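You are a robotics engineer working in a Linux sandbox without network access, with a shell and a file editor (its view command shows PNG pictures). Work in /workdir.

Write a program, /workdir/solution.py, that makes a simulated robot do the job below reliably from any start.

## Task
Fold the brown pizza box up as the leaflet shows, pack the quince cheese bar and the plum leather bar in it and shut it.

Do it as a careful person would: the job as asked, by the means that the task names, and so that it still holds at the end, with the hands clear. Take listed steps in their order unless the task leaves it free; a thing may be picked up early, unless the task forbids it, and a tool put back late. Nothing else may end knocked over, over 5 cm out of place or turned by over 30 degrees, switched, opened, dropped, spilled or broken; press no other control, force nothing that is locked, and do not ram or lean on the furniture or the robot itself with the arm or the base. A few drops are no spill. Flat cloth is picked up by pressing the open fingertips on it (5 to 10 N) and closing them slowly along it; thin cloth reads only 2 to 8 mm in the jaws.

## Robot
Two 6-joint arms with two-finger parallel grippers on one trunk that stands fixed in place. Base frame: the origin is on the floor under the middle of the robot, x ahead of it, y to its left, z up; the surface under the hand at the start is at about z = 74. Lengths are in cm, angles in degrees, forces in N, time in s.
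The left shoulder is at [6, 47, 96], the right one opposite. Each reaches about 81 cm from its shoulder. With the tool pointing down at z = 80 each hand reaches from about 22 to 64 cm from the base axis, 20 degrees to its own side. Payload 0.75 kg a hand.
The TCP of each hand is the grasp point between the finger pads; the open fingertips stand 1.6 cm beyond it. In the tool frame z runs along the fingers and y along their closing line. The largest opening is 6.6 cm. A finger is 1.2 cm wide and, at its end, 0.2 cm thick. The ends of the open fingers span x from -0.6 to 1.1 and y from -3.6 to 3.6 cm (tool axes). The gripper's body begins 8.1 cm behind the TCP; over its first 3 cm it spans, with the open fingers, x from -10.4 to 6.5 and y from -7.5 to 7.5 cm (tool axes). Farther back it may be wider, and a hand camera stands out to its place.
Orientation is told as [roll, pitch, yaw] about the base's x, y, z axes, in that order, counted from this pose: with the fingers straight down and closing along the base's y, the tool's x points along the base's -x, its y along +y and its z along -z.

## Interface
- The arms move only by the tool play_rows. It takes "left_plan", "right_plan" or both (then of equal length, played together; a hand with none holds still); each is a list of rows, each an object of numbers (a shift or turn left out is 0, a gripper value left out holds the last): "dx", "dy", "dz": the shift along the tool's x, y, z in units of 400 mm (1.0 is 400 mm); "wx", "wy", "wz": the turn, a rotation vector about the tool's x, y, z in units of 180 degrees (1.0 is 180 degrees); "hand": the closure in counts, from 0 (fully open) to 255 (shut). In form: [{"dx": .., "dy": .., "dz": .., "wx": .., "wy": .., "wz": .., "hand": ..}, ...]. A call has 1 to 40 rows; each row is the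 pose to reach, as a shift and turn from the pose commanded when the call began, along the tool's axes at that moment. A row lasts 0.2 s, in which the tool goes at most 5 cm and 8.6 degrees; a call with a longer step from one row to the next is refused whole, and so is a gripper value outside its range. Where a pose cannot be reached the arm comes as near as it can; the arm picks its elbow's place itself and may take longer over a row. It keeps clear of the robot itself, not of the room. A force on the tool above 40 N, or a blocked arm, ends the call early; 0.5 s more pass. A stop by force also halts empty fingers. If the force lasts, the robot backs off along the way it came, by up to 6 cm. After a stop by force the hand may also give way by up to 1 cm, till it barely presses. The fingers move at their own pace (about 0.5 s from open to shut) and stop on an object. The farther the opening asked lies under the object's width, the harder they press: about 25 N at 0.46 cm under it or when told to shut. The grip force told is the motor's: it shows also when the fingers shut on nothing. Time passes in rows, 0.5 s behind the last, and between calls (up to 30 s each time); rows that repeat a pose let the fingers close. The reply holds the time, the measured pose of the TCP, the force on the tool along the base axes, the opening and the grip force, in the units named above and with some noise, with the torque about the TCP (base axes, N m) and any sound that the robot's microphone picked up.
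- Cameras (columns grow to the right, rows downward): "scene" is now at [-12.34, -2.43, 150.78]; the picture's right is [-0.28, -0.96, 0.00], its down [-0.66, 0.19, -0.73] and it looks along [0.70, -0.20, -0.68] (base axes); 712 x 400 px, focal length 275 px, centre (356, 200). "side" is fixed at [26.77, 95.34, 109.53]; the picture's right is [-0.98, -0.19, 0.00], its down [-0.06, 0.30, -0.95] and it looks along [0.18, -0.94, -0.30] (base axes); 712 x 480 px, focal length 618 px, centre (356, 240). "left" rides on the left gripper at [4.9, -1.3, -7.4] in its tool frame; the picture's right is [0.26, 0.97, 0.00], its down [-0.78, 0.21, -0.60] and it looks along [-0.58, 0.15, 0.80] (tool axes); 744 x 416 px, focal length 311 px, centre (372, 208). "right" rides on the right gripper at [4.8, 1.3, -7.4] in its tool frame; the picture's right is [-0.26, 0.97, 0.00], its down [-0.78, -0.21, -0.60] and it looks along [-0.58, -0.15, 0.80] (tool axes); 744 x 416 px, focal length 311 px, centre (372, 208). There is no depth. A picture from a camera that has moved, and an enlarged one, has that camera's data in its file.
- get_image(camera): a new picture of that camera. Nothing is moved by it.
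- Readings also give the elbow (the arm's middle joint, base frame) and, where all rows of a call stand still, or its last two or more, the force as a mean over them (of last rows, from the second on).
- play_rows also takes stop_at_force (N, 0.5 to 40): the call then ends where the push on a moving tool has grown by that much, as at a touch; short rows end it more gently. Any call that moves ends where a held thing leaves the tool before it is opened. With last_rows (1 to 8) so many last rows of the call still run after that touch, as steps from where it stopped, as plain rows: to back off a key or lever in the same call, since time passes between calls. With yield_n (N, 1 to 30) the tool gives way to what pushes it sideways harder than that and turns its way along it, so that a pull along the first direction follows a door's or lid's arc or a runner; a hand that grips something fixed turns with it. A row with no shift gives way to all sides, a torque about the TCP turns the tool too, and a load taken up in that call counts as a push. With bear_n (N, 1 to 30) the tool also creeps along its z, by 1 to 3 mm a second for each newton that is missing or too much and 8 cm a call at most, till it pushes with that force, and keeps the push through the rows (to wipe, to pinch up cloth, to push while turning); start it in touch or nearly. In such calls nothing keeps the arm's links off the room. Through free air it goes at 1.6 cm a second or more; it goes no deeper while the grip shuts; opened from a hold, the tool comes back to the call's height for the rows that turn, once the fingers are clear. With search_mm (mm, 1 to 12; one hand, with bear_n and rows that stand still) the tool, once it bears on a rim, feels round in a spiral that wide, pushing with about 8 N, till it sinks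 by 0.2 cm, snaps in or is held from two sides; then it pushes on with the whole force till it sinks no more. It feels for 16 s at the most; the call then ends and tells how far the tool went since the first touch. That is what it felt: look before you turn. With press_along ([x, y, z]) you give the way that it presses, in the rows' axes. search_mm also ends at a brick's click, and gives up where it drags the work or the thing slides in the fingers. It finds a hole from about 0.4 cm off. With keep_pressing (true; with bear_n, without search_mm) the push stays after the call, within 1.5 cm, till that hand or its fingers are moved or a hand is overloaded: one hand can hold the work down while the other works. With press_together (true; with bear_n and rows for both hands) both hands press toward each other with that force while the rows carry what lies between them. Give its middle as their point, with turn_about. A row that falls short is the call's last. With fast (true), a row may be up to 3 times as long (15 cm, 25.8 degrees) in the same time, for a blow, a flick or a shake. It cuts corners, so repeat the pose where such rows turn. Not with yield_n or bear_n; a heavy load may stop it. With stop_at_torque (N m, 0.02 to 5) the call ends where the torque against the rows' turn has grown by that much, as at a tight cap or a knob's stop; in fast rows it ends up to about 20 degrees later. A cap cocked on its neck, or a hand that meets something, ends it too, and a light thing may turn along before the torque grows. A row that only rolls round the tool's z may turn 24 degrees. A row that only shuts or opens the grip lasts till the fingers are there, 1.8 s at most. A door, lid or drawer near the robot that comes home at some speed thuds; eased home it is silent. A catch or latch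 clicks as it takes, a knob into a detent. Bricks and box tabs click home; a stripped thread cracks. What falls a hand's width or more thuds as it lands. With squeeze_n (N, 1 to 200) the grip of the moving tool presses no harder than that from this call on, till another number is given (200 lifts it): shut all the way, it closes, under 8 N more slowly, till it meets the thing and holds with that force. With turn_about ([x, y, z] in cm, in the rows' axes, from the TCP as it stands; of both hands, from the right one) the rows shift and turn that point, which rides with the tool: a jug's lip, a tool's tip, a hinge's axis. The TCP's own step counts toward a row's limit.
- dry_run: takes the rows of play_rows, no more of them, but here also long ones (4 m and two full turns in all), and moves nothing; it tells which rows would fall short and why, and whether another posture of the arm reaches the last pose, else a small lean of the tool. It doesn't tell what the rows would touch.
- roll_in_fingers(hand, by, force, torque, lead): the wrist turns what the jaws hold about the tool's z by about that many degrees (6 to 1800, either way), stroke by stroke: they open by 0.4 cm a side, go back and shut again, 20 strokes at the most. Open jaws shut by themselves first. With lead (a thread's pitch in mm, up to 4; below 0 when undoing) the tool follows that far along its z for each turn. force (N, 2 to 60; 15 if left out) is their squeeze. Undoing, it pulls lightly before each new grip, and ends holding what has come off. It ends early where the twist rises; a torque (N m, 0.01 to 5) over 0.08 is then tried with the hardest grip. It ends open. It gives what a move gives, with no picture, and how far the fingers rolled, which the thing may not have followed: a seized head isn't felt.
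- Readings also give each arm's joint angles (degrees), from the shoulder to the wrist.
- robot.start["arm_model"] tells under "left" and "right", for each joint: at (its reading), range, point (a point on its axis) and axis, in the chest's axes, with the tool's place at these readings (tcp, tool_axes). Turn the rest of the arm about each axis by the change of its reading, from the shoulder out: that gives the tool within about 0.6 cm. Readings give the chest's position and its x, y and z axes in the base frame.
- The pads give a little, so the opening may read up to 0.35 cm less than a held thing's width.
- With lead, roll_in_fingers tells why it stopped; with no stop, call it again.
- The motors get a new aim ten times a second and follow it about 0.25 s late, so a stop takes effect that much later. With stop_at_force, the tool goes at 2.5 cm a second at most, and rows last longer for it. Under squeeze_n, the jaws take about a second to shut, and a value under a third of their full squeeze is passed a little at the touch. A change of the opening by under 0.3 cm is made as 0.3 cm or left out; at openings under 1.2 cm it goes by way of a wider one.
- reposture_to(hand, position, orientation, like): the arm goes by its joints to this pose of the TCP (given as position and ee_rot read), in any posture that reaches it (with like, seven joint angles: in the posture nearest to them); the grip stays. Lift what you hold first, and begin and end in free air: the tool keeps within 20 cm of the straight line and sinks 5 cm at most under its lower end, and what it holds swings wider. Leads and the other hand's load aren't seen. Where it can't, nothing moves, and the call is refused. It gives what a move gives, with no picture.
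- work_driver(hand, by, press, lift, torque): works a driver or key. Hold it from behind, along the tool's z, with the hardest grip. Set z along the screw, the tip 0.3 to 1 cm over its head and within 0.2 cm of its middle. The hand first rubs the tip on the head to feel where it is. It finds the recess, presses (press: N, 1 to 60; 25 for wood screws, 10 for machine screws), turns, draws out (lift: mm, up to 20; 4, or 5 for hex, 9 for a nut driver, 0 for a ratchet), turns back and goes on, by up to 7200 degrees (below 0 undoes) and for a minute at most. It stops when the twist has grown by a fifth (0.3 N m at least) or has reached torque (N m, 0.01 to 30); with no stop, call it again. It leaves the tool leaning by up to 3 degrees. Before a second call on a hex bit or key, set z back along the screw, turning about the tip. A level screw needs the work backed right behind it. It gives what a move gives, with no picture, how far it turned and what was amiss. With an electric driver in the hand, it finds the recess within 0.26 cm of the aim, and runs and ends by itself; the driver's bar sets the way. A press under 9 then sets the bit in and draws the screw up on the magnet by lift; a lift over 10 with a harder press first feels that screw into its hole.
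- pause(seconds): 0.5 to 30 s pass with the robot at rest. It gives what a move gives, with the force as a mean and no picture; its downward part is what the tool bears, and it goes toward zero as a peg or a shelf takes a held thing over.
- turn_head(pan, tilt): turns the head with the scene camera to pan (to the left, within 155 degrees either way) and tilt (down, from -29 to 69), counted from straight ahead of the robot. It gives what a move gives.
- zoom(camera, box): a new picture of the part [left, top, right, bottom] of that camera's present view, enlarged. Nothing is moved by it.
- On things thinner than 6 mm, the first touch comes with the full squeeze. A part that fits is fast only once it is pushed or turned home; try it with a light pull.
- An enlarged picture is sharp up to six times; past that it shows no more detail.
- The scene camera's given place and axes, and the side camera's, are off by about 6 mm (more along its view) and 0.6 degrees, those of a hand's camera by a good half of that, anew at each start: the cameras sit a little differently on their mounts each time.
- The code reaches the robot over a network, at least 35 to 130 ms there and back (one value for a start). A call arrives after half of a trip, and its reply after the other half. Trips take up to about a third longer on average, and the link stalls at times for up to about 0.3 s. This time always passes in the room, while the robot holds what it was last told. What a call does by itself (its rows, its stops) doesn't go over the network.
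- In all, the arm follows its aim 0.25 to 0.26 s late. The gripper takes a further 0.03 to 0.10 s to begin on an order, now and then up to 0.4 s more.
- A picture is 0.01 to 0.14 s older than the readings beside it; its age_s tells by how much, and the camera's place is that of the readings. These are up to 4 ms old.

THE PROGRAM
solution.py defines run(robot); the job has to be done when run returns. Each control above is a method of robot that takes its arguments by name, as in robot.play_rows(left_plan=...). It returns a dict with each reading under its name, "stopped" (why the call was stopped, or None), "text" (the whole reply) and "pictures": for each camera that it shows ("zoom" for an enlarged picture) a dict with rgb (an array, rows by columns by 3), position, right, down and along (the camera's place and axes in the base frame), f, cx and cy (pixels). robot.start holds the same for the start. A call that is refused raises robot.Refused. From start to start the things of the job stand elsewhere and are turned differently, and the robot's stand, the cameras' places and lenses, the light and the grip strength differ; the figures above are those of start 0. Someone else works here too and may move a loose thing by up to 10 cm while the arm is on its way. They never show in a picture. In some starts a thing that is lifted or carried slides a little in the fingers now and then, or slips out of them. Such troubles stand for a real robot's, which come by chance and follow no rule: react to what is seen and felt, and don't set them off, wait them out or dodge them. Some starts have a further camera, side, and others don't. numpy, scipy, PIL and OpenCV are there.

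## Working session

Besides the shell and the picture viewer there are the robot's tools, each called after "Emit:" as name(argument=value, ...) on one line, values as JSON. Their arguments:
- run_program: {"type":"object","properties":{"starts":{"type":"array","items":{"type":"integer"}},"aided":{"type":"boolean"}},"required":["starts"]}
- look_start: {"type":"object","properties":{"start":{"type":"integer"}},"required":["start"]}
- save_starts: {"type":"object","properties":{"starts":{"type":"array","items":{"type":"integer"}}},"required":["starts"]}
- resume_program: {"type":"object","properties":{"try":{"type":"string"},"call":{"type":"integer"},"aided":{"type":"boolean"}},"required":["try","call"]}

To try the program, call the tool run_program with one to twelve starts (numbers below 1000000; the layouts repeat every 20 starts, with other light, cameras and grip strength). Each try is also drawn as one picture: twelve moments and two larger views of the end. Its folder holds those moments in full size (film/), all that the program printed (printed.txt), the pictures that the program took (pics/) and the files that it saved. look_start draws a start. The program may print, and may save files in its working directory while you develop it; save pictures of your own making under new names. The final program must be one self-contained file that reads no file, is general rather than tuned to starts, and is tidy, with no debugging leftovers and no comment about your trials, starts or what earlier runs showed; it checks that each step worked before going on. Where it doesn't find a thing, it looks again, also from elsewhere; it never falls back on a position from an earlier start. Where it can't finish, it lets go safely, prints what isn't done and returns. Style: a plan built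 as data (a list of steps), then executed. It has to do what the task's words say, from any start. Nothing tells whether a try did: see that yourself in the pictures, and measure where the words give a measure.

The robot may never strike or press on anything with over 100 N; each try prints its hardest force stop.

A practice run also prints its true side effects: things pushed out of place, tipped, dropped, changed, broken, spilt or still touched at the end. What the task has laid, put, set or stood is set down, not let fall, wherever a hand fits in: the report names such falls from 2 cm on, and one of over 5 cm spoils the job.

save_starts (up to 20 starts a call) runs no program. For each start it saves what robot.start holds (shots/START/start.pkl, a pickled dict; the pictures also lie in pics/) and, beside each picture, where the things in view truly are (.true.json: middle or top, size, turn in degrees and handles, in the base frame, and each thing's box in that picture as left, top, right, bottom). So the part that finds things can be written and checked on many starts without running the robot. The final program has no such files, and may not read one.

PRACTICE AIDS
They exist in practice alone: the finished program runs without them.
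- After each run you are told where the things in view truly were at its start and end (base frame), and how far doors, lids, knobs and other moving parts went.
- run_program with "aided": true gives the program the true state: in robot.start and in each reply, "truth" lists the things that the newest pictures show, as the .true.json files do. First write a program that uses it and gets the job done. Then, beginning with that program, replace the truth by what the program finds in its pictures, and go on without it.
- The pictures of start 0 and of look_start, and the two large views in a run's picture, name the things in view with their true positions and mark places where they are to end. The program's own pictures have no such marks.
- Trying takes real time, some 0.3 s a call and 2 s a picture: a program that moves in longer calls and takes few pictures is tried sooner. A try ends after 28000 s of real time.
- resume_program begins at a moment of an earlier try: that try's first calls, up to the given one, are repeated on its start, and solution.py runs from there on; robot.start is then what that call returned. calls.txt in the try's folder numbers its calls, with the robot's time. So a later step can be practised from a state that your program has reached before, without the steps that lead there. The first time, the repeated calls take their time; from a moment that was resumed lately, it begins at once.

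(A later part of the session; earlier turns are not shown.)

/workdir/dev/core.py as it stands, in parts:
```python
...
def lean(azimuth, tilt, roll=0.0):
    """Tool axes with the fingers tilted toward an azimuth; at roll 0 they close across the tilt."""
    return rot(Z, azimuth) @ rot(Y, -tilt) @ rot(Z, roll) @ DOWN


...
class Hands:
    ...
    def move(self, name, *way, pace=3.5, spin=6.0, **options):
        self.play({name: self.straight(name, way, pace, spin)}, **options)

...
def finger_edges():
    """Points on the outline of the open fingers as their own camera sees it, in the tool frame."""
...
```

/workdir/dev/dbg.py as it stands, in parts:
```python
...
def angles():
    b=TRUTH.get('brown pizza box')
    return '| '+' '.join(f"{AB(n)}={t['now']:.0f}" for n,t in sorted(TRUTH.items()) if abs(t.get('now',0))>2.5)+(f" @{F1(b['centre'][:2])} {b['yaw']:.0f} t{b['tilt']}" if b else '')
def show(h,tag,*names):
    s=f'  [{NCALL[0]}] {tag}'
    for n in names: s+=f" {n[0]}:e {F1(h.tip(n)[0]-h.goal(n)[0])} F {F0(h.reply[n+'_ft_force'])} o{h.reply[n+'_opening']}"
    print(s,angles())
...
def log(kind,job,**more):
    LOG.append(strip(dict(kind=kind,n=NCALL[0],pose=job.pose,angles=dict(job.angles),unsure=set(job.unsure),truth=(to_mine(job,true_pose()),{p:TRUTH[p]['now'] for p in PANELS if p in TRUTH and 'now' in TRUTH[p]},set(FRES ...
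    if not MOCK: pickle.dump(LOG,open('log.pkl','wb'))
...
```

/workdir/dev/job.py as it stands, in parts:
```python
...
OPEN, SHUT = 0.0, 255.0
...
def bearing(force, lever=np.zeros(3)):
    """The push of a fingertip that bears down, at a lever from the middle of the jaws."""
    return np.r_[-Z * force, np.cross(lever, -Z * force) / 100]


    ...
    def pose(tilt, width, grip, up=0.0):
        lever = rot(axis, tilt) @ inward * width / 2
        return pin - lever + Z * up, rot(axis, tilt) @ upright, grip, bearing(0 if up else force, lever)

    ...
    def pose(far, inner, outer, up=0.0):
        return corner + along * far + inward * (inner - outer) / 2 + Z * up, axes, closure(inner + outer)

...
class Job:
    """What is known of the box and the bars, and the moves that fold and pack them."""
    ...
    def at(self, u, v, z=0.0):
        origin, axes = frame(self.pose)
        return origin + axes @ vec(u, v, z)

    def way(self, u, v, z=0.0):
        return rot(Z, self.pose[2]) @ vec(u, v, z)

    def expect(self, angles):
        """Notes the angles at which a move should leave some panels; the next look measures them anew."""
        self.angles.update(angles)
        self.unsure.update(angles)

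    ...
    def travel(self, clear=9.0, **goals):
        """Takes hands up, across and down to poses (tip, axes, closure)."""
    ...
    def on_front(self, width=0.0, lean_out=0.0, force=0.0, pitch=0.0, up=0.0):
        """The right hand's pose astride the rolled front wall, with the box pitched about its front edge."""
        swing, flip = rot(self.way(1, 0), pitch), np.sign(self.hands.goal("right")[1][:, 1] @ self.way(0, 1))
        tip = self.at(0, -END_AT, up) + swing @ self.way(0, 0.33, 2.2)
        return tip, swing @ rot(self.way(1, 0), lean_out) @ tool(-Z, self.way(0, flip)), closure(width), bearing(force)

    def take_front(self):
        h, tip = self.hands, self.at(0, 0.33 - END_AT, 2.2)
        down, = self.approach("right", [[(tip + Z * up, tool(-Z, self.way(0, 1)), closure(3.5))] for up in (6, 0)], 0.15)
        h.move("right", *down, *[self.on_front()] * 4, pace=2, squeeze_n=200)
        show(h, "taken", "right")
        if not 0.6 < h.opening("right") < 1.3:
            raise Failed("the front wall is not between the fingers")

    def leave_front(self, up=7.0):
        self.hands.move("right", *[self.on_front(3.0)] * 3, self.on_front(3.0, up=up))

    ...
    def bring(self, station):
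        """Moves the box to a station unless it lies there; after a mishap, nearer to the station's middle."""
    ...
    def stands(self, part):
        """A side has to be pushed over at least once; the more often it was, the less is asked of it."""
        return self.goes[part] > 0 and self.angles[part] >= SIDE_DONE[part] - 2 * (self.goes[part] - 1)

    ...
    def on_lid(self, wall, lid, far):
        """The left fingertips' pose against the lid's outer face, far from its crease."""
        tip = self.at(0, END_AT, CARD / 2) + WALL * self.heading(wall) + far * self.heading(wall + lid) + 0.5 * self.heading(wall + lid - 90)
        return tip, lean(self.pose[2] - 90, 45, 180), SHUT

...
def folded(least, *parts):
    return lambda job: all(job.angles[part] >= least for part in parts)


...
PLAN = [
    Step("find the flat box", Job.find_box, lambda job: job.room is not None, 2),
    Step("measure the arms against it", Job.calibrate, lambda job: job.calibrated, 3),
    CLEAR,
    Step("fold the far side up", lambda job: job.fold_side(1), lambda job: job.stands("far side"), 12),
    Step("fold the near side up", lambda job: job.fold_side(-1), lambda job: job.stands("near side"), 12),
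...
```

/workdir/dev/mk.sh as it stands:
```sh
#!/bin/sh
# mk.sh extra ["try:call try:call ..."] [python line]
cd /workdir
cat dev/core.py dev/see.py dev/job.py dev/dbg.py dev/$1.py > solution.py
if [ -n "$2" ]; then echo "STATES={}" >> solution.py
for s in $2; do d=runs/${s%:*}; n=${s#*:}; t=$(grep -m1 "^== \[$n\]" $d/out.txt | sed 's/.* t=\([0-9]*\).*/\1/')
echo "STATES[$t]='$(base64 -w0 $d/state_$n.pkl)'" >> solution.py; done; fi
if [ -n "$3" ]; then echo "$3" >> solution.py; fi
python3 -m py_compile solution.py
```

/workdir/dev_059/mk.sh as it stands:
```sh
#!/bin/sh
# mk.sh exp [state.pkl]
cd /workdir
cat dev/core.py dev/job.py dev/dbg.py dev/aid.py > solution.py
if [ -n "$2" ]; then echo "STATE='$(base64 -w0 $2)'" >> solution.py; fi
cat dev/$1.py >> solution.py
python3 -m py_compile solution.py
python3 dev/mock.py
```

```bash
cd /workdir; sed -n '1,59p;330,615p' dev/core.py
```

```text
import re
from collections import Counter, namedtuple
from contextlib import suppress
from itertools import product

import cv2
import numpy as np
from scipy.optimize import least_squares
from scipy.spatial.transform import Rotation

# ---------------------------------------------------------------- geometry
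X, Y, Z = np.eye(3)
TABLE = 74.0
CARD = 0.3
DOWN = np.diag([-1.0, 1.0, -1.0])
TIP = np.array([0.4, 0.0, 1.6])
HALF_OPEN = 3.27


class Failed(Exception):
    """A step that could not be done."""


def vec(*a):
    return np.array(a, float)


def unit(a):
    return a / np.linalg.norm(a)


def turn(rotvec):
    return Rotation.from_rotvec(np.radians(rotvec)).as_matrix()


def rot(axis, degrees):
    return turn(np.asarray(axis, float) * degrees)


def rotvec(matrix):
    return np.degrees(Rotation.from_matrix(matrix).as_rotvec())


def wrap(degrees):
    return (degrees + 180.0) % 360.0 - 180.0


def sind(degrees):
    return np.sin(np.radians(degrees))


def cosd(degrees):
    return np.cos(np.radians(degrees))


def lean(azimuth, tilt, roll=0.0):
    """Tool axes with the fingers tilted toward an azimuth; at roll 0 they close across the tilt."""
    return rot(Z, azimuth) @ rot(Y, -tilt) @ rot(Z, roll) @ DOWN

                    large = np.abs(miss) > vec(0.04, 0.04, 0.05, 0.15, 0.1, 0.4)
                    arm.trim = arm.trim + np.clip(miss, -1.5, 1.5) * large
                    arm.way = np.where(large, np.sign(miss), arm.way)
                    rows[name] = [(arm.aim, None, arm.push)]
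            if not rows:
                return
            self.play(rows)

    def picture(self, camera):
        view = self.call("get_image", camera=camera)["pictures"][camera]
        return dict(self.arms[camera].view(self.motors(camera)), rgb=view["rgb"]) if camera in self.arms else view


# ---------------------------------------------------------------- cameras
def project(view, points):
    d = np.asarray(points, float) - view["position"]
    depth = np.maximum(d @ view["along"], 1e-3)
    return np.stack([view["cx"] + view["f"] * (d @ view["right"]) / depth,
                     view["cy"] + view["f"] * (d @ view["down"]) / depth], -1)


def axes_of(view):
    return np.stack([view["right"], view["down"], view["along"]], 1)


def placed(view, position, axes):
    return dict(view, position=position, right=axes[:, 0], down=axes[:, 1], along=axes[:, 2])


def mounted(mount, tcp, axes):
    return placed(mount, tcp + axes @ mount["position"], axes @ axes_of(mount))


def shifted(view, x):
    return placed(view, view["position"] + x[:3], turn(x[3:6]) @ axes_of(view))


def sample(image, pixels):
    pixels = np.clip(pixels - 0.5, -1e4, 1e4).astype(np.float32)
    return cv2.remap(image, pixels[..., 0], pixels[..., 1], cv2.INTER_LINEAR)


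def in_view(view, points, border=4):
    q = project(view, points)
    high, wide = view["rgb"].shape[:2]
    return ((points - view["position"]) @ view["along"] > 2) & (q > border).all(-1) & (q < (wide - border, high - border)).all(-1)


def across(view, points, tangents, outward):
    """Where edge points show in a picture, and the outward normals of the edges there."""
    q = project(view, points)
    t = project(view, points + 0.05 * tangents) - q
    n = np.stack([t[:, 1], -t[:, 0]], 1) / (np.linalg.norm(t, axis=1)[:, None] + 1e-9)
    return q, n * np.sign(((project(view, points + 0.05 * outward) - q) * n).sum(1))[:, None]


def warmth(rgb):
    """Red less blue: positive on the card, negative on the table."""
    soft = cv2.GaussianBlur(rgb.astype(np.float32), (0, 0), 0.7)
    return soft[..., 0] - soft[..., 2]


def brightness(rgb):
    return cv2.GaussianBlur(rgb.astype(np.float32).mean(2), (0, 0), 0.7)


def robust_step(residual, x, prior, scale):
    """A few Gauss-Newton steps with outliers weighted down; gives the solution and its information."""
    for _ in range(3):
        r = residual(x)
        jac = np.stack([(residual(x + e * 1e-3) - r) / 1e-3 for e in np.eye(len(x))], 1)
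        w = 0.25 / (scale ** 2 + r ** 2)
        info = jac.T @ (jac * w[:, None]) + np.diag(prior ** -2.0)
        x = x - np.linalg.solve(info, jac.T @ (w * r) + x / prior ** 2)
    return x, info


# ---------------------------------------------------------------- the box
# Its frame: u across it, away from the robot; v from the front wall toward the lid.
SIDES, ENDS = {1: "far ", -1: "near "}, {-1: "front ear", 1: "back ear"}


def mirrored(half):
    return half + [(-u, v) for u, v in half[::-1]]


def panels():
    """Each panel's parent, a point and the direction of its crease, and its outline when it lies flat."""
    table = {"base": (None, (0, 0), X, mirrored([(8.15, -8.65), (8.15, 8.65)])),
             "front wall": ("base", (0, -8.65), -X, mirrored([(8.15, -14.47), (8.15, -8.65)])),
             "wall top": ("front wall", (0, -14.47), -X, mirrored([(7.85, -15.14), (7.85, -14.47)])),
             "inner wall": ("wall top", (0, -15.14), -X, mirrored([(7.55, -20.7), (7.85, -15.14)])),
             "back wall": ("base", (0, 8.65), X, mirrored([(8.15, 8.65), (8.15, 14.48)])),
             "lid": ("back wall", (0, 14.48), X, mirrored([(7.7, 14.48), (7.7, 30.65)])),
             "lid flap": ("lid", (0, 30.65), X, mirrored([(7.2, 30.65), (6.0, 35.6)]))}
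    for s, side in SIDES.items():
        def flipped(corners, end=1):
            return [(s * u, end * v) for u, v in corners[::s * end]]

        table[side + "side"] = ("base", (s * 8.15, 0), -s * Y, flipped([(8.15, -8.32), (13.93, -8.32), (13.93, 8.32), (8.15, 8.32)]))
        for end, ear in ENDS.items():
            table[side + ear] = (side + "side", (0, end * 8.32), end * X,
                                 flipped([(8.45, 8.32), (13.73, 8.32), (13.73, 12.25), (12.75, 14.26), (8.45, 14.26)], end))
        table[side + "lid wing"] = ("lid", (s * 7.7, 0), -s * Y, flipped(
            [(7.7, 15.1), (8.6, 15.3), (9.7, 15.95), (10.6, 16.95), (11.45, 18.2), (12.6, 20.4), (12.6, 28.1), (7.7, 29.9)]))
        table[side + "tab"] = ("inner wall", (0, 0), X, flipped([(2.9, -21.02), (6.0, -21.02), (6.15, -20.7), (2.75, -20.7)]))
    return {name: (parent, vec(*at, CARD / 2), axis, np.array(corners, float)) for name, (parent, at, axis, corners) in table.items()}


PANELS = panels()


def rims():
    """Points along every panel's edges, on both faces: panel, place, direction and outward normal."""
    rows = []
    for k, (_, _, _, corners) in enumerate(PANELS.values()):
        for a, b in zip(corners, np.roll(corners, -1, 0)):
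            length = np.linalg.norm(b - a)
            t = (b - a) / length
            for s in np.linspace(0.3, length - 0.3, int(length * 2)) if length > 1 else ():
                rows += [(k, *(a + t * s), z, *t, 0, t[1], -t[0], 0) for z in (0.02, CARD - 0.02)]
    rows = np.array(rows)
    return rows[:, 0].astype(int), rows[:, 1:4], rows[:, 4:7], rows[:, 7:]


RIM_PANEL, RIM_POINT, RIM_ALONG, RIM_OUT = rims()


def frame(pose):
    """Origin and axes of the box for a pose (x, y, yaw)."""
    return vec(pose[0], pose[1], TABLE), rot(Z, pose[2])


def placements(pose, angles):
    """For each panel, the shift and turn that take it from the flat blank to where it is."""
    out = {None: frame(pose)}
    for name, (parent, at, axis, _) in PANELS.items():
        origin, axes = out[parent]
        turned = axes @ rot(axis, angles[name]) if angles.get(name) else axes
        out[name] = origin + (axes - turned) @ at, turned
    return np.array([out[name][0] for name in PANELS]), np.array([out[name][1] for name in PANELS])


def rim_points(placement, chosen):
    origins, axes = (part[RIM_PANEL[chosen]] for part in placement)
    return origins + np.einsum("nij,nj->ni", axes, RIM_POINT[chosen])


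def depth_of_card(view, placement, pixels):
    """How far along its view the camera meets the box at these pixels; infinite where it doesn't."""
    rays = np.c_[(pixels - (view["cx"], view["cy"])) / view["f"], np.ones(len(pixels))] @ axes_of(view).T
    depth = np.full(len(pixels), np.inf)
    for origin, axes, (_, _, _, corners) in zip(*placement, PANELS.values()):
        edges = np.roll(corners, -1, 0) - corners
        normals = np.r_[np.c_[edges[:, 1], -edges[:, 0], 0 * edges[:, 0]], [Z, -Z]]
        room = np.r_[(normals[:-2, :2] * corners).sum(1), CARD, 0] - normals @ axes.T @ (view["position"] - origin)
        rate = rays @ axes @ normals.T + 1e-12
        enter, leave = np.where(rate < 0, room / rate, 0).max(1), np.where(rate > 0, room / rate, np.inf).min(1)
        depth = np.where(enter < leave, np.minimum(depth, enter), depth)
    return depth


def silhouette(view, placement):
    """The rim points that border on what lies behind the box, with their pixels and outward normals."""
    points = rim_points(placement, slice(None))
    chosen = np.flatnonzero(in_view(view, points))
    points = points[chosen]
    q = project(view, points)
    t = project(view, points + 0.05 * np.einsum("nij,nj->ni", placement[1][RIM_PANEL[chosen]], RIM_ALONG[chosen])) - q
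    n = np.c_[t[:, 1], -t[:, 0]] / (np.linalg.norm(t, axis=1)[:, None] + 1e-9)
    step = n * (view["f"] / ((points - view["position"]) @ view["along"]))[:, None]
    bare = [np.isinf(depth_of_card(view, placement, q + step * far)) for far in (0.05, 0.5, -0.05, -0.5)]
    sign = (bare[0] & bare[1]) * 1.0 - (bare[2] & bare[3])
    return chosen[sign != 0], q[sign != 0], (n * sign[:, None])[sign != 0]


def fit_outline(view, pose, angles, camera_prior, pose_prior, reaches, loose=()):
    """Fits the camera's error, the box's pose and the angles of loose panels to the card's outline in a picture."""
    warm, x = warmth(view["rgb"]), np.zeros(9 + len(loose))
    prior = np.r_[camera_prior, pose_prior, [8.0] * len(loose)]

    def box(y):
        return placements(pose + y[6:9], dict(angles, **{name: angles.get(name, 0) + a for name, a in zip(loose, y[9:])}))

    for reach in reaches:
        chosen, q, n = silhouette(shifted(view, x), box(x))
        if len(chosen) < 10:
            return x, np.diag(prior ** -2.0), 0
        s = np.arange(-reach - 5, reach + 6)
        line = sample(warm, q[:, None] + n[:, None] * s[None, :, None])
        k = np.arange(5, len(s) - 6)
        edge = (line[:, k] > 0) & (line[:, k + 1] <= 0) & (line[:, k - 5] > 12) & (line[:, k + 5] < -10)
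        d = np.where(edge, s[k] + line[:, k] / np.maximum(line[:, k] - line[:, k + 1], 1e-3), 1e3)
        d = d[np.arange(len(d)), np.abs(d).argmin(1)]
        found = d < 900
        chosen, n, target = chosen[found], n[found], (q + n * d[:, None])[found]

        def residual(y):
            return ((project(shifted(view, y), rim_points(box(y), chosen)) - target) * n).sum(1)

        x, info = robust_step(residual, x, prior, max(reach / 5, 0.6))
    return x, info, int((np.abs(residual(x)) < 1.5).sum())


def search_blank(view):
    """The pose at which the blank's shape best covers what is card-coloured on the table."""
    xs, ys = np.arange(-15.0, 100.0, 0.5), np.arange(-60.0, 85.0, 0.5)
    grid = np.stack(np.meshgrid(xs, ys, [TABLE], indexing="ij"), -1)[:, :, 0]
    card = np.clip(sample(warmth(view["rgb"]), project(view, grid)) / 25, -1, 1)
    best = (-1.0, None)
    for yaw in range(-180, 180, 3):
        inside = np.zeros((161, 161), np.uint8)
        for *_, corners in PANELS.values():
            cv2.fillPoly(inside, [np.round((corners @ rot(Z, yaw)[:2, :2].T)[:, ::-1] * 2 + 80).astype(np.int32)], 1)
        rim = cv2.dilate(inside, np.ones((9, 9), np.uint8)) - inside
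        score = cv2.matchTemplate(card, (inside / inside.sum() - rim / rim.sum()).astype(np.float32), cv2.TM_CCORR) / 2
        i, j = np.unravel_index(score.argmax(), score.shape)
        if score[i, j] > best[0]:
            best = score[i, j], vec(xs[i + 80], ys[j + 80], yaw)
    return best[1], best[0]


# ---------------------------------------------------------------- calibration
def finger_edges():
    """Points on the outline of the open fingers as their own camera sees it, in the tool frame."""
    points, tangents, outward = [], [], []
    for s in (1, -1):
        for d in np.linspace(0.3, 2.7, 12):
            points += [(0.892 + 0.207 * d, s * (HALF_OPEN + 0.17 + 0.418 * d), 1.6 - d),
                       (-0.095 - 0.338 * d, s * (HALF_OPEN + 0.088 * d), 1.6 - d)]
            tangents += [(0.207, s * 0.418, -1), (-0.338, s * 0.088, -1)]
            outward += [(1, 0, 0), (0, -s, 0)]
        for x in np.linspace(0.1, 0.7, 8):
            points.append((x, s * HALF_OPEN, 1.6))
            tangents.append((1, 0, 0))
            outward.append((0, -s, 0))
    return np.array(points), np.array(tangents, float), np.array(outward, float)


def fit_mount(mount, pictures):
    """Fits how a hand's camera sits on its mount to the dark outline of the fingers."""
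    light = np.percentile([brightness(p["rgb"]) for p in pictures], 70, axis=0).astype(np.float32)
    logs, (points, tangents, outward), tries = np.log(light + 15), finger_edges(), []
    q0, n0 = across(mount, points, tangents, outward)
    steps = np.arange(-1.3, 1.31, 0.1)
    shifts = np.stack(np.meshgrid(steps, steps, steps[::3]), -1).reshape(-1, 3) @ axes_of(mount).T
    q = project(mount, points[None] - shifts[:, None])
    contrast = np.clip(sample(logs, q + 3 * n0) - sample(logs, q - 3 * n0), -0.5, 0.5).mean(1)
    x = np.r_[shifts[contrast.argmax()], 0, 0, 0]
    for reach in (7, 5, 3, 3):
        q, n = across(shifted(mount, x), points, tangents, outward)
        s = np.arange(-reach, reach + 0.1, 0.25)[None, :, None]
        rise = sample(light, q[:, None] + n[:, None] * (s + 0.75)) - sample(light, q[:, None] + n[:, None] * (s - 0.75))
        target, clear = q + n * s[0, rise.argmax(1)], rise.max(1) > 8
        x, info = robust_step(lambda y: ((project(shifted(mount, y), points) - target) * n).sum(1) * clear,
                              x, vec(0.4, 0.4, 0.4, 0.35, 0.35, 0.35), 0.5)
    return x, info


def fit_arms(arms, sights, mounts, pose):
    """Fits joint errors, camera mounts and the blank's pose to where the hands' cameras saw themselves."""
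    spread = np.r_[[1.5, 1.5, 1.5, 3, 3, 3], [1e-3, 0.3, 0.3, 1, 1, 1e-3], [0.4] * 6]
    origin0, axes0 = frame(pose)

    def unpack(y):
        for i, arm in enumerate(arms.values()):
            x = y[18 * i:18 * i + 18] * spread
            arm.offset, arm.flex, arm.camera = x[:6], x[6:12], shifted(arm.mount, mounts[arm.name][0] + x[12:])
        return pose + y[36:] * vec(1.2, 1.2, 0.8)

    def misses(y):
        origin, axes = frame(unpack(y))
        out = []
        for name, motors, seen, _ in sights:
            view, back = arms[name].view(motors), axes0 @ axes.T
            out.append(np.r_[origin0 + back @ (view["position"] - origin) - seen["position"], rotvec(back @ axes_of(view) @ axes_of(seen).T)])
        return out

    def residual(y):
        terms = [s[3] @ m for s, m in zip(sights, misses(y))]
        for i, name in enumerate(arms):
            terms += [y[18 * i:18 * i + 12], np.linalg.cholesky(mounts[name][1]).T @ (y[18 * i + 12:18 * i + 18] * 0.4)]
        return np.concatenate(terms + [y[36:]])

    y = least_squares(residual, np.zeros(39), loss="soft_l1", max_nfev=15).x
    return unpack(y), np.array(misses(y))
```

```bash
cd /workdir; cat dev/see.py
```

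```text
# ---------------------------------------------------------------- the table and the bars
BAR_LONG, BAR_WIDE, BAR_HIGH = 9.5, 4.6, 1.7
QUINCE, PLUM = "quince cheese bar", "plum leather bar"
# The mix of red, green and blue in which each bar stands out, and the level that parts it from all else.
BAR_HUES = {QUINCE: (vec(0, 1, -1), 0.15), PLUM: (vec(0.5, -1, 0.5), 0.06)}
MAP_FROM, MAP_CELL, MAP_SIZE = vec(15, -60), 0.5, (130, 260)


def chroma(rgb):
    soft = cv2.GaussianBlur(rgb.astype(np.float32), (0, 0), 0.7)
    return soft / (soft.sum(2, keepdims=True) + 20)


def ground(corner, cell, size, high=0.0):
    """A grid of points on a level."""
    steps = [corner[k] + cell * np.arange(size[k]) for k in (0, 1)]
    return np.stack(np.meshgrid(*steps, [TABLE + high], indexing="ij"), -1)[:, :, 0]


def oblong(place, long, wide):
    return place[:2] + np.array([(1, 1), (-1, 1), (-1, -1), (1, -1)]) * (long / 2, wide / 2) @ rot(Z, place[2])[:2, :2].T


def drawn(outlines, corner=MAP_FROM, cell=MAP_CELL, size=MAP_SIZE):
    """The cells of a grid that lie in any of these outlines."""
    cells = np.zeros(size, np.uint8)
    for outline in outlines:
        cv2.fillPoly(cells, [np.round((outline[:, :2] - corner)[:, ::-1] / cell * 16).astype(np.int32)], 1, shift=4)
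    return cells > 0


def distance_to(cells):
    return cv2.distanceTransform((~cells).astype(np.uint8), cv2.DIST_L2, 5) * MAP_CELL


def on_map(values, points):
    i, j = np.clip(np.round((points[:, :2] - MAP_FROM) / MAP_CELL).astype(int), 0, np.subtract(MAP_SIZE, 1)).T
    return values[i, j]


def panel_outlines(pose, angles):
    return [origin + np.c_[corners, 0 * corners[:, 0]] @ axes.T
            for origin, axes, (*_, corners) in zip(*placements(pose, angles), PANELS.values())]


def map_table(view, known):
    """Which cells of the map are table, and how far each is from what stands on it; the known outlines count as table."""
    pixels, beside = project(view, ground(MAP_FROM, MAP_CELL, MAP_SIZE)), distance_to(drawn(known))
    blue, light = sample(chroma(view["rgb"]) @ (Z - X).astype(np.float32), pixels), sample(brightness(view["rgb"]), pixels)
    ring = (beside > 2) & (beside < 6)
    table = ((blue > np.median(blue[ring]) - 0.055) & (light > 0.55 * np.median(light[ring]))) | (beside < 2)
    table = cv2.morphologyEx(table.astype(np.uint8), cv2.MORPH_OPEN, np.ones((5, 5), np.uint8))
    table = cv2.morphologyEx(table, cv2.MORPH_CLOSE, np.ones((3, 3), np.uint8))
    hull = cv2.fillConvexPoly(np.zeros_like(table), cv2.convexHull(cv2.findNonZero(table)), 1)
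    standing = cv2.morphologyEx(hull - table, cv2.MORPH_OPEN, np.ones((13, 13), np.uint8)) > 0
    return table > 0, distance_to(standing) - distance_to(~standing)


def search_bar(view, name, middle, reach, cell):
    """The place (x, y, yaw) at which a bar's shape best covers its colour, and how well it does."""
    mix, level = BAR_HUES[name]
    half = int(7 / cell)
    size = 2 * (int(reach / cell) + half) + 1
    corner = middle[:2] - cell * (size // 2)
    grid = ground(corner, cell, (size, size), BAR_HIGH / 2)
    like = np.clip((sample(chroma(view["rgb"]), project(view, grid)) @ mix.astype(np.float32) - level) / 0.06 + 0.5, 0, 1) * in_view(view, grid)
    best = (-1.0, None)
    for yaw in range(-90, 90, 3):
        bar, label, around = (drawn([oblong(vec(0, 0, yaw), *sizes)], -cell * half, cell, (2 * half + 1,) * 2)
                              for sizes in ((BAR_LONG, BAR_WIDE), (4, BAR_WIDE + 3), (BAR_LONG + 3, BAR_WIDE + 3)))
        ends, rim = bar & ~label, around & ~bar
        shape = (ends + 0.3 * (bar & label) - rim) / ends.sum()
        score = cv2.matchTemplate(like.astype(np.float32), shape.astype(np.float32), cv2.TM_CCORR)
        score = cv2.GaussianBlur(score, (0, 0), 0.25 / cell)
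        i, j = np.unravel_index(score.argmax(), score.shape)
        if score[i, j] > best[0]:
            best = score[i, j], np.r_[grid[i + half, j + half, :2], yaw]
    return best[1], best[0]


# ---------------------------------------------------------------- the folds as a picture shows them
SLABS = [np.array([(u, v, z) for u, v in corners for z in (0, CARD)]) for *_, corners in PANELS.values()]
RANGES = {"side": (0, 100), "ear": (-45, 110), "wing": (0, 110), "flap": (0, 130), "wall": (0, 110), "top": (0, 110), "lid": (0, 100)}
CHAINS = (("front wall", "wall top", "inner wall"), ("back wall", "lid"))


def fluted_edges():
    """Which rim points lie on cut edges across the flutes; those show as dark dashed lines."""
    beyond = (RIM_POINT + 0.12 * RIM_OUT)[:, :2].astype(np.float32)
    joined = [any(cv2.pointPolygonTest(corners.astype(np.float32), point.tolist(), False) > 0 for *_, corners in PANELS.values()) for point in beyond]
    return np.flatnonzero((np.abs(RIM_ALONG[:, 1]) > 0.6) & (RIM_POINT[:, 2] < CARD / 2) & ~np.array(joined))


FLUTED = fluted_edges()


class Evidence:
    """Tells how well a pose and a set of angles explain a picture: by what is card-coloured and by the dark cut edges."""

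    def __init__(self, view):
        self.view, colours = view, chroma(view["rgb"])
        warm = colours[..., 0] - colours[..., 2]
        card, table = np.percentile(warm[warm > 0.02], 60), np.percentile(warm[warm < 0.02], 20)
        light = np.log(brightness(view["rgb"]) + 10)
        lit = np.clip((light - np.median(light[warm > card]) + 0.65) / 0.2, 0, 1)
        self.card = (np.clip(2 * warm / card - 0.4, 0, 1) - np.clip(2 * warm / table - 0.4, 0, 1) * lit).astype(np.float32)
        self.card[colours @ BAR_HUES[PLUM][0] > BAR_HUES[PLUM][1]] = 0
        lines = cv2.morphologyEx(light, cv2.MORPH_BLACKHAT, np.ones((5, 5), np.uint8))
        self.lines = cv2.GaussianBlur(np.clip(lines / 0.35, 0, 1), (0, 0), 0.7)

    def dim_foot(self, pose):
        """The foot of the near side is dark at any angle, so it does not count as a cut edge."""
        origin, axes = frame(pose)
        ends = project(self.view, origin + np.array([(-8.25, -15, 0.15), (-8.25, 15, 0.15)]) @ axes.T)
        foot = cv2.line(np.zeros(self.lines.shape, np.uint8), *ends.astype(int).tolist(), 1, 7) > 0
        self.lines[foot] = np.minimum(self.lines[foot], 0.3)

    def cover(self, placement):
        mask = np.zeros(self.card.shape, np.uint8)
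        for origin, axes, slab in zip(*placement, SLABS):
            corners = np.round((project(self.view, origin + slab @ axes.T) - 1) * 16).astype(np.int32)
            cv2.fillConvexPoly(mask, cv2.convexHull(corners), 1, shift=4)
        return cv2.erode(mask, np.ones((2, 2), np.uint8))

    def score(self, pose, angles):
        view, placement = self.view, placements(pose, angles)
        axes = placement[1][RIM_PANEL[FLUTED]]
        points = rim_points(placement, FLUTED) + axes[:, :, 2] * (CARD / 2 - 0.02)
        rays, pixels = points - view["position"], project(view, points)
        depth = rays @ view["along"]
        facing = -np.einsum("nij,nj,ni->n", axes, RIM_OUT[FLUTED], rays) / depth
        shown = np.flatnonzero((facing > 0.2) & in_view(view, points))
        shown = shown[depth_of_card(view, placement, pixels[shown]) > depth[shown] - 0.3]
        dark = sample(self.lines, pixels[None, shown])[0] if len(shown) else 0.0
        pixel = (frame(pose)[0] - view["position"]) @ view["along"] / view["f"]
        return pixel ** 2 * float(np.vdot(self.card, self.cover(placement))) + 0.6 * ((dark - 0.2) * np.minimum(facing[shown], 0.8)).sum()

    def locate(self, pose, angles, turns):
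        """The pose, turned by one of these angles and shifted anywhere nearby, that best covers the card."""
        card, best = cv2.copyMakeBorder(self.card[::4, ::4], *[30] * 4, cv2.BORDER_CONSTANT), (-np.inf, pose)
        middle = np.r_[pose[:2], TABLE]
        pixels_per_cm = (project(self.view, middle + np.array([X, Y])) - project(self.view, middle)).T
        for yaw in turns:
            turned = pose + (0, 0, yaw)
            score = cv2.matchTemplate(card, self.cover(placements(turned, angles))[::4, ::4].astype(np.float32), cv2.TM_CCORR)
            i, j = np.unravel_index(score.argmax(), score.shape)
            if score[i, j] > best[0]:
                best = score[i, j], turned + np.r_[np.linalg.solve(pixels_per_cm, 4 * vec(j - 30, i - 30)), 0]
        return best[1]

    def scan(self, pose, angles, choices, pull=0.004):
        """The best of the choices of angles for some panels; a slight pull keeps them where they were if the picture does not tell."""
        tries = [dict(zip(choices, values)) for values in product(*choices.values())]
        return {**angles, **max(tries, key=lambda t: self.score(pose, {**angles, **t}) - pull * sum(abs(t[p] - angles[p]) for p in t))}

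    def misfit(self, pose, angles):
        """The share of the box's shape in which the picture shows table."""
        return (self.card[self.cover(placements(pose, angles)) > 0] < -0.5).mean()


def fit_box(view, pose, angles, reaches, loose=()):
    """The pose and the loose panels' angles that fit the outline best, and how many of its points agree."""
    x, _, count = fit_outline(view, pose, angles, [1e-3] * 6, (2, 2, 4), reaches, loose)
    return pose + x[6:9], {**angles, **{part: angles[part] + a for part, a in zip(loose, x[9:])}}, count


def measure_from(evidence, pose, angles, unsure, turns):
    """The box's pose and angles, sought from a guess, and how many points of its outline agree; unsure panels are sought at any angle."""
    view = evidence.view
    parts = [part for part in PANELS if part in unsure]
    bent = [part for part in PANELS if part in unsure or abs(angles[part]) > 3]

    def span(part, step):
        return np.r_[angles[part], np.arange(*RANGES[part.split()[-1]], step)]

    pose = fit_box(view, evidence.locate(pose, angles, turns), angles, (16, 8, 4), bent)[0]
    evidence.dim_foot(pose)
    for chain in CHAINS:
        if unsure.issuperset(chain):
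            angles = evidence.scan(pose, angles, {part: span(part, 22.0) for part in chain})
    for _ in range(2):
        for part in parts:
            angles = evidence.scan(pose, angles, {part: span(part, 2.0)})
        pose = fit_box(view, pose, angles, (6, 3, 3), bent)[0]
    for part in bent:
        angles = evidence.scan(pose, angles, {part: angles[part] + np.arange(-8, 8.1, 1.0)}, 0.004 if part in unsure else 0.06)
    return fit_box(view, pose, angles, (3, 3), bent)


def measure_box(view, pose, guesses, unsure, turns):
    """The box's pose and angles in a picture, from the best of some guesses at its angles, and the misfit."""
    evidence = Evidence(view)
    found = [measure_from(evidence, pose, guess, unsure, turns) for guess in guesses]
    pose, angles, count = max(found, key=lambda result: evidence.score(*result[:2]))
    return pose, angles, evidence.misfit(pose, angles) if count > 40 else 1.0


def apart(a, b):
    """How far two poses differ, in cm at the box's rim."""
    return np.linalg.norm((a - b)[:2]) + abs(wrap(a[2] - b[2])) / 5
```

```bash
cd /workdir; export OMP_NUM_THREADS=1 OPENBLAS_NUM_THREADS=1; python3 - <<'E'
import sys
sys.path.insert(0,'/workdir/dev'); from ed import E
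e=E('job')
e.rep('grip, bearing(0 if up else force, lever)','grip, bearing(0 if up else force * (1 - tilt / 170), lever)')
e.rep('job.stands("far side"), 12)','job.stands("far side"), 16)')
e.rep('job.stands("near side"), 12)','job.stands("near side"), 16)')
e.rep('except (Failed, job.hands.robot.Refused) as trouble:','except (Failed, ValueError, job.hands.robot.Refused) as trouble:')
e.rep('''        h.move("right", *pin[::-1], pace=1.5)
''','''        h.move("right", *pin[::-1], pace=1.5)
        self.goes[part] += 1

    def wing_folded(self, part):
        """From 55 degrees on the head sees a wing against the lid and may miss its edge; then it is folded over three times."""
        return self.angles[part] >= (84 if self.goes[part] < 3 else 55)
''')
e.rep('folded(82, "near lid wing"), 3)','lambda job: job.wing_folded("near lid wing"), 5)')
e.rep('folded(82, "far lid wing"), 3)','lambda job: job.wing_folded("far lid wing"), 5)')
e.rep('folded(55, "lid flap"), 3)','folded(55, "lid flap"), 4)')
e=E('core')
e.rep('logs, (points, tangents, outward), tries = np.log(light + 15), finger_edges(), []','logs, (points, tangents, outward) = np.log(light + 15), finger_edges()')
E
cat > dev/x1.py <<'E'
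_on_flap=Job.on_flap; _shut=Job.shut_lid
def on_flap(self,lid,flap,back=0.0): return _on_flap(self,lid,min(flap,80) if self.goes['x']==1 else flap,back)
Job.on_flap=on_flap
def shut(self):
    self.goes['x']+=1; _shut(self)
PLAN[-1]=PLAN[-1]._replace(act=shut)
E
cat dev/plain.py >> dev/x1.py; grep -h "== .*shut" runs/085_start46/out.txt | cut -c1-40; python3 -c "import pyflakes" ; python3 -c "import pylint"
```

```text
== [575] shut the lid t=1112 | BW=10 FBETraceback (most recent call last):
  File "<string>", line 1, in <module>
    import pyflakes
ModuleNotFoundError: No module named 'pyflakes'
Traceback (most recent call last):
  File "<string>", line 1, in <module>
    import pylint
ModuleNotFoundError: No module named 'pylint'
```

```bash
cd /workdir
sh dev/mk.sh x1 "085_start46:575"
```

```text
(no output)
```

Emit:
resume_program(try="085_start46", call=575, aided=true)

```text
start 46: the program ran to its end; ended at 1271 s after 80 calls; force stops 4, the hardest at 40 N; side effects: none; picture: runs/088_start46/film.png
truly, at the start (base frame, cm): brown pizza box middle [42.8, 10.5, 74.1], turned 11.0 degrees; quince cheese bar middle [29.0, -19.1, 74.8], turned -59.0 degrees; brown pizza box inside top [42.7, 10.7, 74.3], turned 11.0 degrees; plum leather bar middle [62.1, -18.6, 74.8], turned -123.0 degrees; brown pizza box inner wall middle [46.4, -7.1, 74.1], turned to -0.0 degrees (shut 90.0, open 0.0); brown pizza box wall top middle [45.7, -4.0, 74.1], turned to -0.0 degrees (shut 90.0, open 0.0); brown pizza box left front ear middle [34.2, -2.7, 74.1], turned to -0.0 degrees (shut 90.0, open 0.0); brown pizza box front wall middle [45.1, -0.8, 74.1], turned to -0.0 degrees (shut 90.0, open 0.0); brown pizza box left back ear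 middle [29.7, 19.4, 74.1], turned to 0.0 degrees (shut 90.0, open 0.0); brown pizza box left side middle [31.9, 8.3, 74.1], turned to -0.0 degrees (shut 90.0, open 0.0); brown pizza box back wall middle [40.5, 21.9, 74.1], turned to -0.0 degrees (shut 90.0, open 0.0); brown pizza box left lid wing middle [28.4, 31.1, 74.1], turned to 0.0 degrees (shut 90.0, open 0.0); brown pizza box right front ear middle [55.8, 1.7, 74.1], turned to -0.0 degrees (shut 90.0, open 0.0); brown pizza box lid middle [38.3, 32.7, 74.1], turned to 0.0 degrees (shut 90.0, open 0.0); brown pizza box right back ear middle [51.4, 23.8, 74.1], turned to 0.0 degrees (shut 90.0, open 0.0); brown pizza box right side middle [53.6, 12.7, 74.1], turned to -0.0 degrees (shut 90.0, open 0.0)
truly, at the end (base frame, cm): brown pizza box middle [36.8, -14.6, 74.1], turned 2.0 degrees; quince cheese bar middle [40.4, -14.9, 75.1], turned -3.0 degrees; brown pizza box inside top [36.8, -14.4, 74.3], turned 2.0 degrees; plum leather bar middle [34.2, -14.4, 75.1], turned 180.0 degrees; brown pizza box wall top middle [37.1, -22.9, 80.0], turned to 84.1 degrees (shut 90.0, open 0.0); brown pizza box left front ear middle [31.8, -23.1, 77.1], turned to 89.6 degrees (shut 90.0, open 0.0); brown pizza box front wall middle [37.1, -23.3, 77.1], turned to 89.5 degrees (shut 90.0, open 0.0); brown pizza box inner wall middle [37.1, -22.6, 77.2], turned to 95.2 degrees (shut 90.0, open 0.0); brown pizza box right front ear middle [42.3, -22.8, 77.1], turned to 89.6 degrees (shut 90.0, open 0.0); brown pizza box left side middle [28.6, -14.8, 77.1], turned to 89.1 degrees (shut 90.0, open 0.0); brown pizza box lid flap middle [36.6, -5.8, 96.7], turned to 32.0 degrees (shut 90.0, open 0.0); brown pizza box left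 lid wing middle [29.1, -5.7, 86.8], turned to 96.4 degrees (shut 90.0, open 0.0); brown pizza box right side middle [45.0, -14.4, 77.1], turned to 89.1 degrees (shut 90.0, open 0.0); brown pizza box lid middle [36.5, -3.2, 86.7], turned to 47.3 degrees (shut 90.0, open 0.0); brown pizza box right lid wing middle [44.3, -5.3, 86.8], turned to 90.8 degrees (shut 90.0, open 0.0); brown pizza box left back ear middle [31.4, -6.5, 77.1], turned to 92.2 degrees (shut 90.0, open 0.0)
truly, parts that move: brown pizza box inner wall turns from 90 (shut) to 0 (open) degrees: -0 at the start, -0 to 108.8 on the way, 95.2 at the end; brown pizza box wall top turns from 90 (shut) to 0 (open) degrees: -0 at the start, -0.3 to 96.8 on the way, 84.1 at the end; brown pizza box left front ear turns from 90 (shut) to 0 (open) degrees: -0 at the start, -30 to 172 on the way, 89.6 at the end; brown pizza box front wall turns from 90 (shut) to 0 (open) degrees: -0 at the start, -1.8 to 90.4 on the way, 89.5 at the end; brown pizza box left back ear turns from 90 (shut) to 0 (open) degrees: 0 at the start, -30.2 to 172 on the way, 92.2 at the end; brown pizza box left side turns from 90 (shut) to 0 (open) degrees: -0 at the start, -0 to 150.3 on the way, 89.1 at the end; brown pizza box back wall turns from 90 (shut) to 0 (open) degrees: -0 at the start, -2.8 to 90.5 on the way, 49.8 at the end; brown pizza box left lid wing turns from 90 (shut) to 0 (open) degrees: 0 at the start, 0 to 172 on the way, 96.4 at the end
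[608] Could not shut the lid at this go: stopped in row 21 (left hand): the force on the tool passed its limit at 40 N (the readings are
[634] Could not shut the lid at this go: stopped in row 20 (left hand): the force on the tool passed its limit at 40 N (the readings are
[650] Could not shut the lid at this go: stopped in row 20 (left hand): the force on the tool passed its limit at 40 N (the readings are
[655] Not done shut the lid
```

```bash
cd /workdir; sed -e 's/[FN][BF]E=[0-9()]*//g' -e 's/FaS=[0-9()]*//;s/NS=[0-9()]*//;s/FW=[0-9()]*//;s/IW=[0-9()]*//;s/WT=[0-9()]*//' -e 's/  */ /g' runs/088_start46/out.txt | grep -v "^Could" | cut -c1-150
```

```text
== [575] shut the lid t=1113 | FLW=94 LF=73 NLW=98 @34.6,-12.4 5 t0
 [582] taken r:e 0.1,0.2,0.1 F 2,3,7 o0.83 | BW=10 FLW=94 LF=73 NLW=98 @34.6,-12.2 5 t0
 [586] up l:e -0.0,0.2,0.0 F -7,12,0 o0.0 | BW=90 FLW=94 L=9 LF=73 NLW=98 @34.9,-12.6 5 t0
 [590] low l:e 0.2,-0.0,0.4 F -8,12,4 o0.0 r:e 0.2,-0.3,0.0 F 2,1,3 o0.0 | BW=90 FLW=94 L=60 LF=73 NLW=98 @34.9,-12.6 5 t0
 [591] look 35.0,-12.8,4.7 err 0.0,0.1,0.1 mis 0.000 BW=90 L=64(60) 
 [593] pushed l:e 0.0,-0.1,0.1 F -8,11,3 o0.0 r:e -0.1,-0.2,0.1 F -6,-3,4 o0.0 | BW=90 FLW=94 L=62 LF=78 NLW=98 @34.9,-12.6 5 t0
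 [594] in l:e 0.2,0.0,0.2 F -8,13,5 o0.0 r:e 0.0,-0.2,0.0 F -1,-1,3 o0.0 | BW=90 FLW=94 L=74 LF=81 NLW=98 @34.9,-12.6 5 t0
 [596] shut l:e 0.2,-0.1,0.8 F -8,14,8 o0.0 | BW=90 FLW=94 L=86 LF=41 NLW=98 @34.9,-12.7 5 t0
 [599] look 35.1,-13.0,4.7 err 0.1,0.1,0.1 mis 0.005 BW=43(84) L=59(48) LF=36(59) 
== [599] shut the lid t=1163 | BW=84 FLW=94 L=48 LF=59 NLW=98 @34.9,-12.8 5 t0
 [603] taken r:e 0.1,-0.0,0.2 F 3,3,8 o0.83 | BW=50 FLW=94 L=48 LF=59 NLW=98 @34.9,-12.8 5 t0
 [606] TEXT stopped in row 21 (left hand): the force on the tool passed its limit at 40 N (the readings are from the right wrist leant on something, u
 [606] at stop l:e 2.3,1.7,3.9 F 10,-12,1 o0.0 | BW=50 FLW=94 L=55 LF=58 NLW=98 @37.3,-15.0 1 t3
 [607] TEXT None the right wrist leant on something, up to 7 N
 [608] TEXT None the right wrist leant on something, up to 7 N
 [609] TEXT None the right wrist leant on something, up to 5 N
 [613] look 36.0,-14.7,2.2 err 0.1,0.1,-0.4 mis 0.000 BW=49 L=49 
== [613] shut the lid t=1192 | BW=50 FLW=94 L=47 LF=37 NLW=98 @35.8,-14.5 3 t0
 [620] taken r:e 0.1,0.2,0.1 F -4,-4,2 o0.84 | BW=49 FLW=94 L=47 LF=37 NLW=98 @35.8,-14.4 3 t0
 [624] look 35.3,-12.1,6.1 err 0.0,0.1,-0.6 mis 0.000 
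 [629] taken r:e -0.1,-0.0,-0.0 F 4,4,7 o0.83 | BW=49 FLW=94 L=47 LF=37 NLW=98 @35.1,-11.9 6 t0
 [632] TEXT stopped in row 20 (left hand): the force on the tool passed its limit at 40 N (the readings are from the right wrist leant on something, u
 [632] at stop l:e 2.3,1.1,4.3 F 8,-11,0 o0.0 | BW=49 FLW=93 L=55 LF=37 NLW=98 @37.4,-14.0 2 t5
 [634] TEXT None the right wrist leant on something, up to 6 N
 [639] look 35.7,-13.2,5.1 err 0.0,0.0,-0.5 mis 0.000 BW=49 L=49 
== [639] shut the lid t=1238 | BW=49 FLW=93 L=47 LF=32 NLW=98 @35.5,-12.9 6 t0
 [645] taken r:e 0.0,0.0,0.0 F 0,0,7 o0.83 | BW=50 FLW=93 L=47 LF=32 NLW=98 @35.5,-12.9 6 t0
 [648] TEXT stopped in row 20 (left hand): the force on the tool passed its limit at 40 N (the readings are from the right wrist leant on something, u
 [648] at stop l:e 2.3,0.9,4.3 F 8,-10,-1 o0.25 | BW=50 FLW=92 L=54 LF=32 NLW=98 @37.7,-15.1 2 t1
 [651] TEXT None the right wrist leant on something, up to 7 N
 [655] look 37.0,-14.9,1.1 err 0.1,0.1,-0.5 mis 0.000 BW=49 L=49 FLW=94(91)
Not done shut the lid
```

```bash
cd /workdir; export OMP_NUM_THREADS=1 OPENBLAS_NUM_THREADS=1; python3 - <<'E'
import sys
sys.path.insert(0,'/workdir/dev'); from ed import E
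e=E('job')
e.cut('    def shut_lid(self):','        show(h, "low", "left", "right")','''    def behind_lid(self, wall, lid):
        tip, axes, _ = self.on_lid(wall, lid, 14)
        self.travel(clear=13, left=(tip + self.way(0, 6), axes, SHUT))

    def stand_lid(self):
        """With the box held by its front wall, pushes the lid upright from behind; gives the angles at which it is then held."""
        h = self.hands
        self.bring("lid")
        self.take_front()
        h.move("right", self.on_front(force=6))
        wall, lid = np.clip(self.angles["back wall"] - 5, 5, 45), max(0.0, self.angles["lid"])
        self.expect({"back wall": 50, "lid": 0})
        self.behind_lid(wall, lid)
        h.move("left", *[self.on_lid(a, lid, 14) for a in np.arange(wall, 90, 4)], *[self.on_lid(90, lid + a, 14) for a in (0, 4, 8, 12)], pace=1.5)
        show(h, "up", "left")
        self.leave_front(4.6)
        h.move("right", (self.at(0, -16, 9), lean(self.pose[2] + 90, 30), SHUT))
        return 90, lid + 12

    def shut_lid(self):
        """One hand pushes the lid over while the other tucks its flap in behind the front wall."""
        h, flap = self.hands, np.clip(self.angles["lid flap"] - 5, 20, 70)
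        if self.angles["lid"] < 25:
            wall, lid = self.stand_lid()
        else:
            wall, lid = 40, 35
            self.behind_lid(wall, lid)
        self.expect({"back wall": 90, "lid": 64})
        self.travel(right=self.on_flap(64, flap, 5))
        h.move("left", *[self.on_lid(w, a, 14 - a / 30) for w, a in np.linspace((wall, lid), (90, 64), 14)], pace=1.5)
''')
e.rep('self.on_flap(64, 70, 2)','self.on_flap(64, flap, 2)')
e.rep('self.on_flap(64, flap) for flap in range(72, 113, 8)]','self.on_flap(64, a) for a in np.r_[flap + 4:110:8, 112]]')
E
sh dev/mk.sh plain; timeout 300 python3 dev/mock.py 6 2>&1 | tail -4 | cut -c1-150; sh dev/mk.sh x1 "085_start46:575"
```

```text
6 plays 530 q [ 32. -44.   0.] q [ 38. -11.  96.] ok
   MOCK: roll the front wall ov hands 1.2 apart in play 338
   MOCK: roll the front wall ov hands 0.3 apart in play 339
```

Emit:
resume_program(try="085_start46", call=575, aided=true)

```text
start 46: the program ran to its end; ended at 1233 s after 48 calls; force stops 0; side effects: none; picture: runs/089_start46/film.png
truly, at the start (base frame, cm): brown pizza box middle [42.8, 10.5, 74.1], turned 11.0 degrees; quince cheese bar middle [29.0, -19.1, 74.8], turned -59.0 degrees; brown pizza box inside top [42.7, 10.7, 74.3], turned 11.0 degrees; plum leather bar middle [62.1, -18.6, 74.8], turned -123.0 degrees; brown pizza box inner wall middle [46.4, -7.1, 74.1], turned to -0.0 degrees (shut 90.0, open 0.0); brown pizza box wall top middle [45.7, -4.0, 74.1], turned to -0.0 degrees (shut 90.0, open 0.0); brown pizza box left front ear middle [34.2, -2.7, 74.1], turned to -0.0 degrees (shut 90.0, open 0.0); brown pizza box front wall middle [45.1, -0.8, 74.1], turned to -0.0 degrees (shut 90.0, open 0.0);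 brown pizza box left back ear middle [29.7, 19.4, 74.1], turned to 0.0 degrees (shut 90.0, open 0.0); brown pizza box left side middle [31.9, 8.3, 74.1], turned to -0.0 degrees (shut 90.0, open 0.0); brown pizza box back wall middle [40.5, 21.9, 74.1], turned to -0.0 degrees (shut 90.0, open 0.0); brown pizza box left lid wing middle [28.4, 31.1, 74.1], turned to 0.0 degrees (shut 90.0, open 0.0); brown pizza box right front ear middle [55.8, 1.7, 74.1], turned to -0.0 degrees (shut 90.0, open 0.0); brown pizza box lid middle [38.3, 32.7, 74.1], turned to 0.0 degrees (shut 90.0, open 0.0); brown pizza box right back ear middle [51.4, 23.8, 74.1], turned to 0.0 degrees (shut 90.0, open 0.0); brown pizza box right side middle [53.6, 12.7, 74.1], turned to -0.0 degrees (shut 90.0, open 0.0)
truly, at the end (base frame, cm): brown pizza box middle [36.7, -26.5, 74.1], turned 3.0 degrees; quince cheese bar middle [40.0, -25.9, 75.1], turned 0.0 degrees; brown pizza box inside top [36.7, -26.4, 74.3], turned 3.0 degrees; plum leather bar middle [33.7, -25.7, 75.1], turned -178.0 degrees; brown pizza box wall top middle [37.1, -34.9, 80.0], turned to 84.2 degrees (shut 90.0, open 0.0); brown pizza box lid flap middle [36.3, -19.5, 95.0], turned to 72.7 degrees (shut 90.0, open 0.0); brown pizza box left front ear middle [31.9, -35.1, 77.1], turned to 89.6 degrees (shut 90.0, open 0.0); brown pizza box front wall middle [37.2, -35.2, 77.1], turned to 89.5 degrees (shut 90.0, open 0.0); brown pizza box inner wall middle [37.1, -34.5, 77.2], turned to 95.0 degrees (shut 90.0, open 0.0); brown pizza box left lid wing middle [28.9, -18.3, 86.7], turned to 97.8 degrees (shut 90.0, open 0.0); brown pizza box left side middle [28.5, -27.0, 77.1], turned to 89.0 degrees (shut 90.0, open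 0.0); brown pizza box lid middle [36.1, -15.7, 86.7], turned to 49.0 degrees (shut 90.0, open 0.0); brown pizza box right lid wing middle [43.8, -17.6, 86.7], turned to 93.8 degrees (shut 90.0, open 0.0); brown pizza box right side middle [44.9, -26.1, 77.1], turned to 89.1 degrees (shut 90.0, open 0.0); brown pizza box left back ear middle [31.0, -18.7, 77.1], turned to 93.0 degrees (shut 90.0, open 0.0); brown pizza box right back ear middle [41.5, -18.1, 77.1], turned to 92.4 degrees (shut 90.0, open 0.0)
truly, parts that move: brown pizza box inner wall turns from 90 (shut) to 0 (open) degrees: -0 at the start, -0 to 95.7 on the way, 95 at the end; brown pizza box wall top turns from 90 (shut) to 0 (open) degrees: -0 at the start, -0 to 84.8 on the way, 84.2 at the end; brown pizza box left front ear turns from 90 (shut) to 0 (open) degrees: -0 at the start, -0 to 89.6 on the way, 89.6 at the end; brown pizza box front wall turns from 90 (shut) to 0 (open) degrees: -0 at the start, -0 to 89.9 on the way, 89.5 at the end; brown pizza box left back ear turns from 90 (shut) to 0 (open) degrees: 0 at the start, 0 to 102.5 on the way, 93 at the end; brown pizza box left side turns from 90 (shut) to 0 (open) degrees: -0 at the start, -0 to 89 on the way, 89 at the end; brown pizza box back wall turns from 90 (shut) to 0 (open) degrees: -0 at the start, -0 to 90.5 on the way, 51.1 at the end; brown pizza box left lid wing turns from 90 (shut) to 0 (open) degrees: 0 at the start, 0 to 98 on the way, 97.8 at the end
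[617] Could not shut the lid at this go: the left hand does not reach [ 36.5 -21.   90.7]
[621] Could not shut the lid at this go: the left hand does not reach [ 36.5 -21.   90.7]
[623] Not done shut the lid
```

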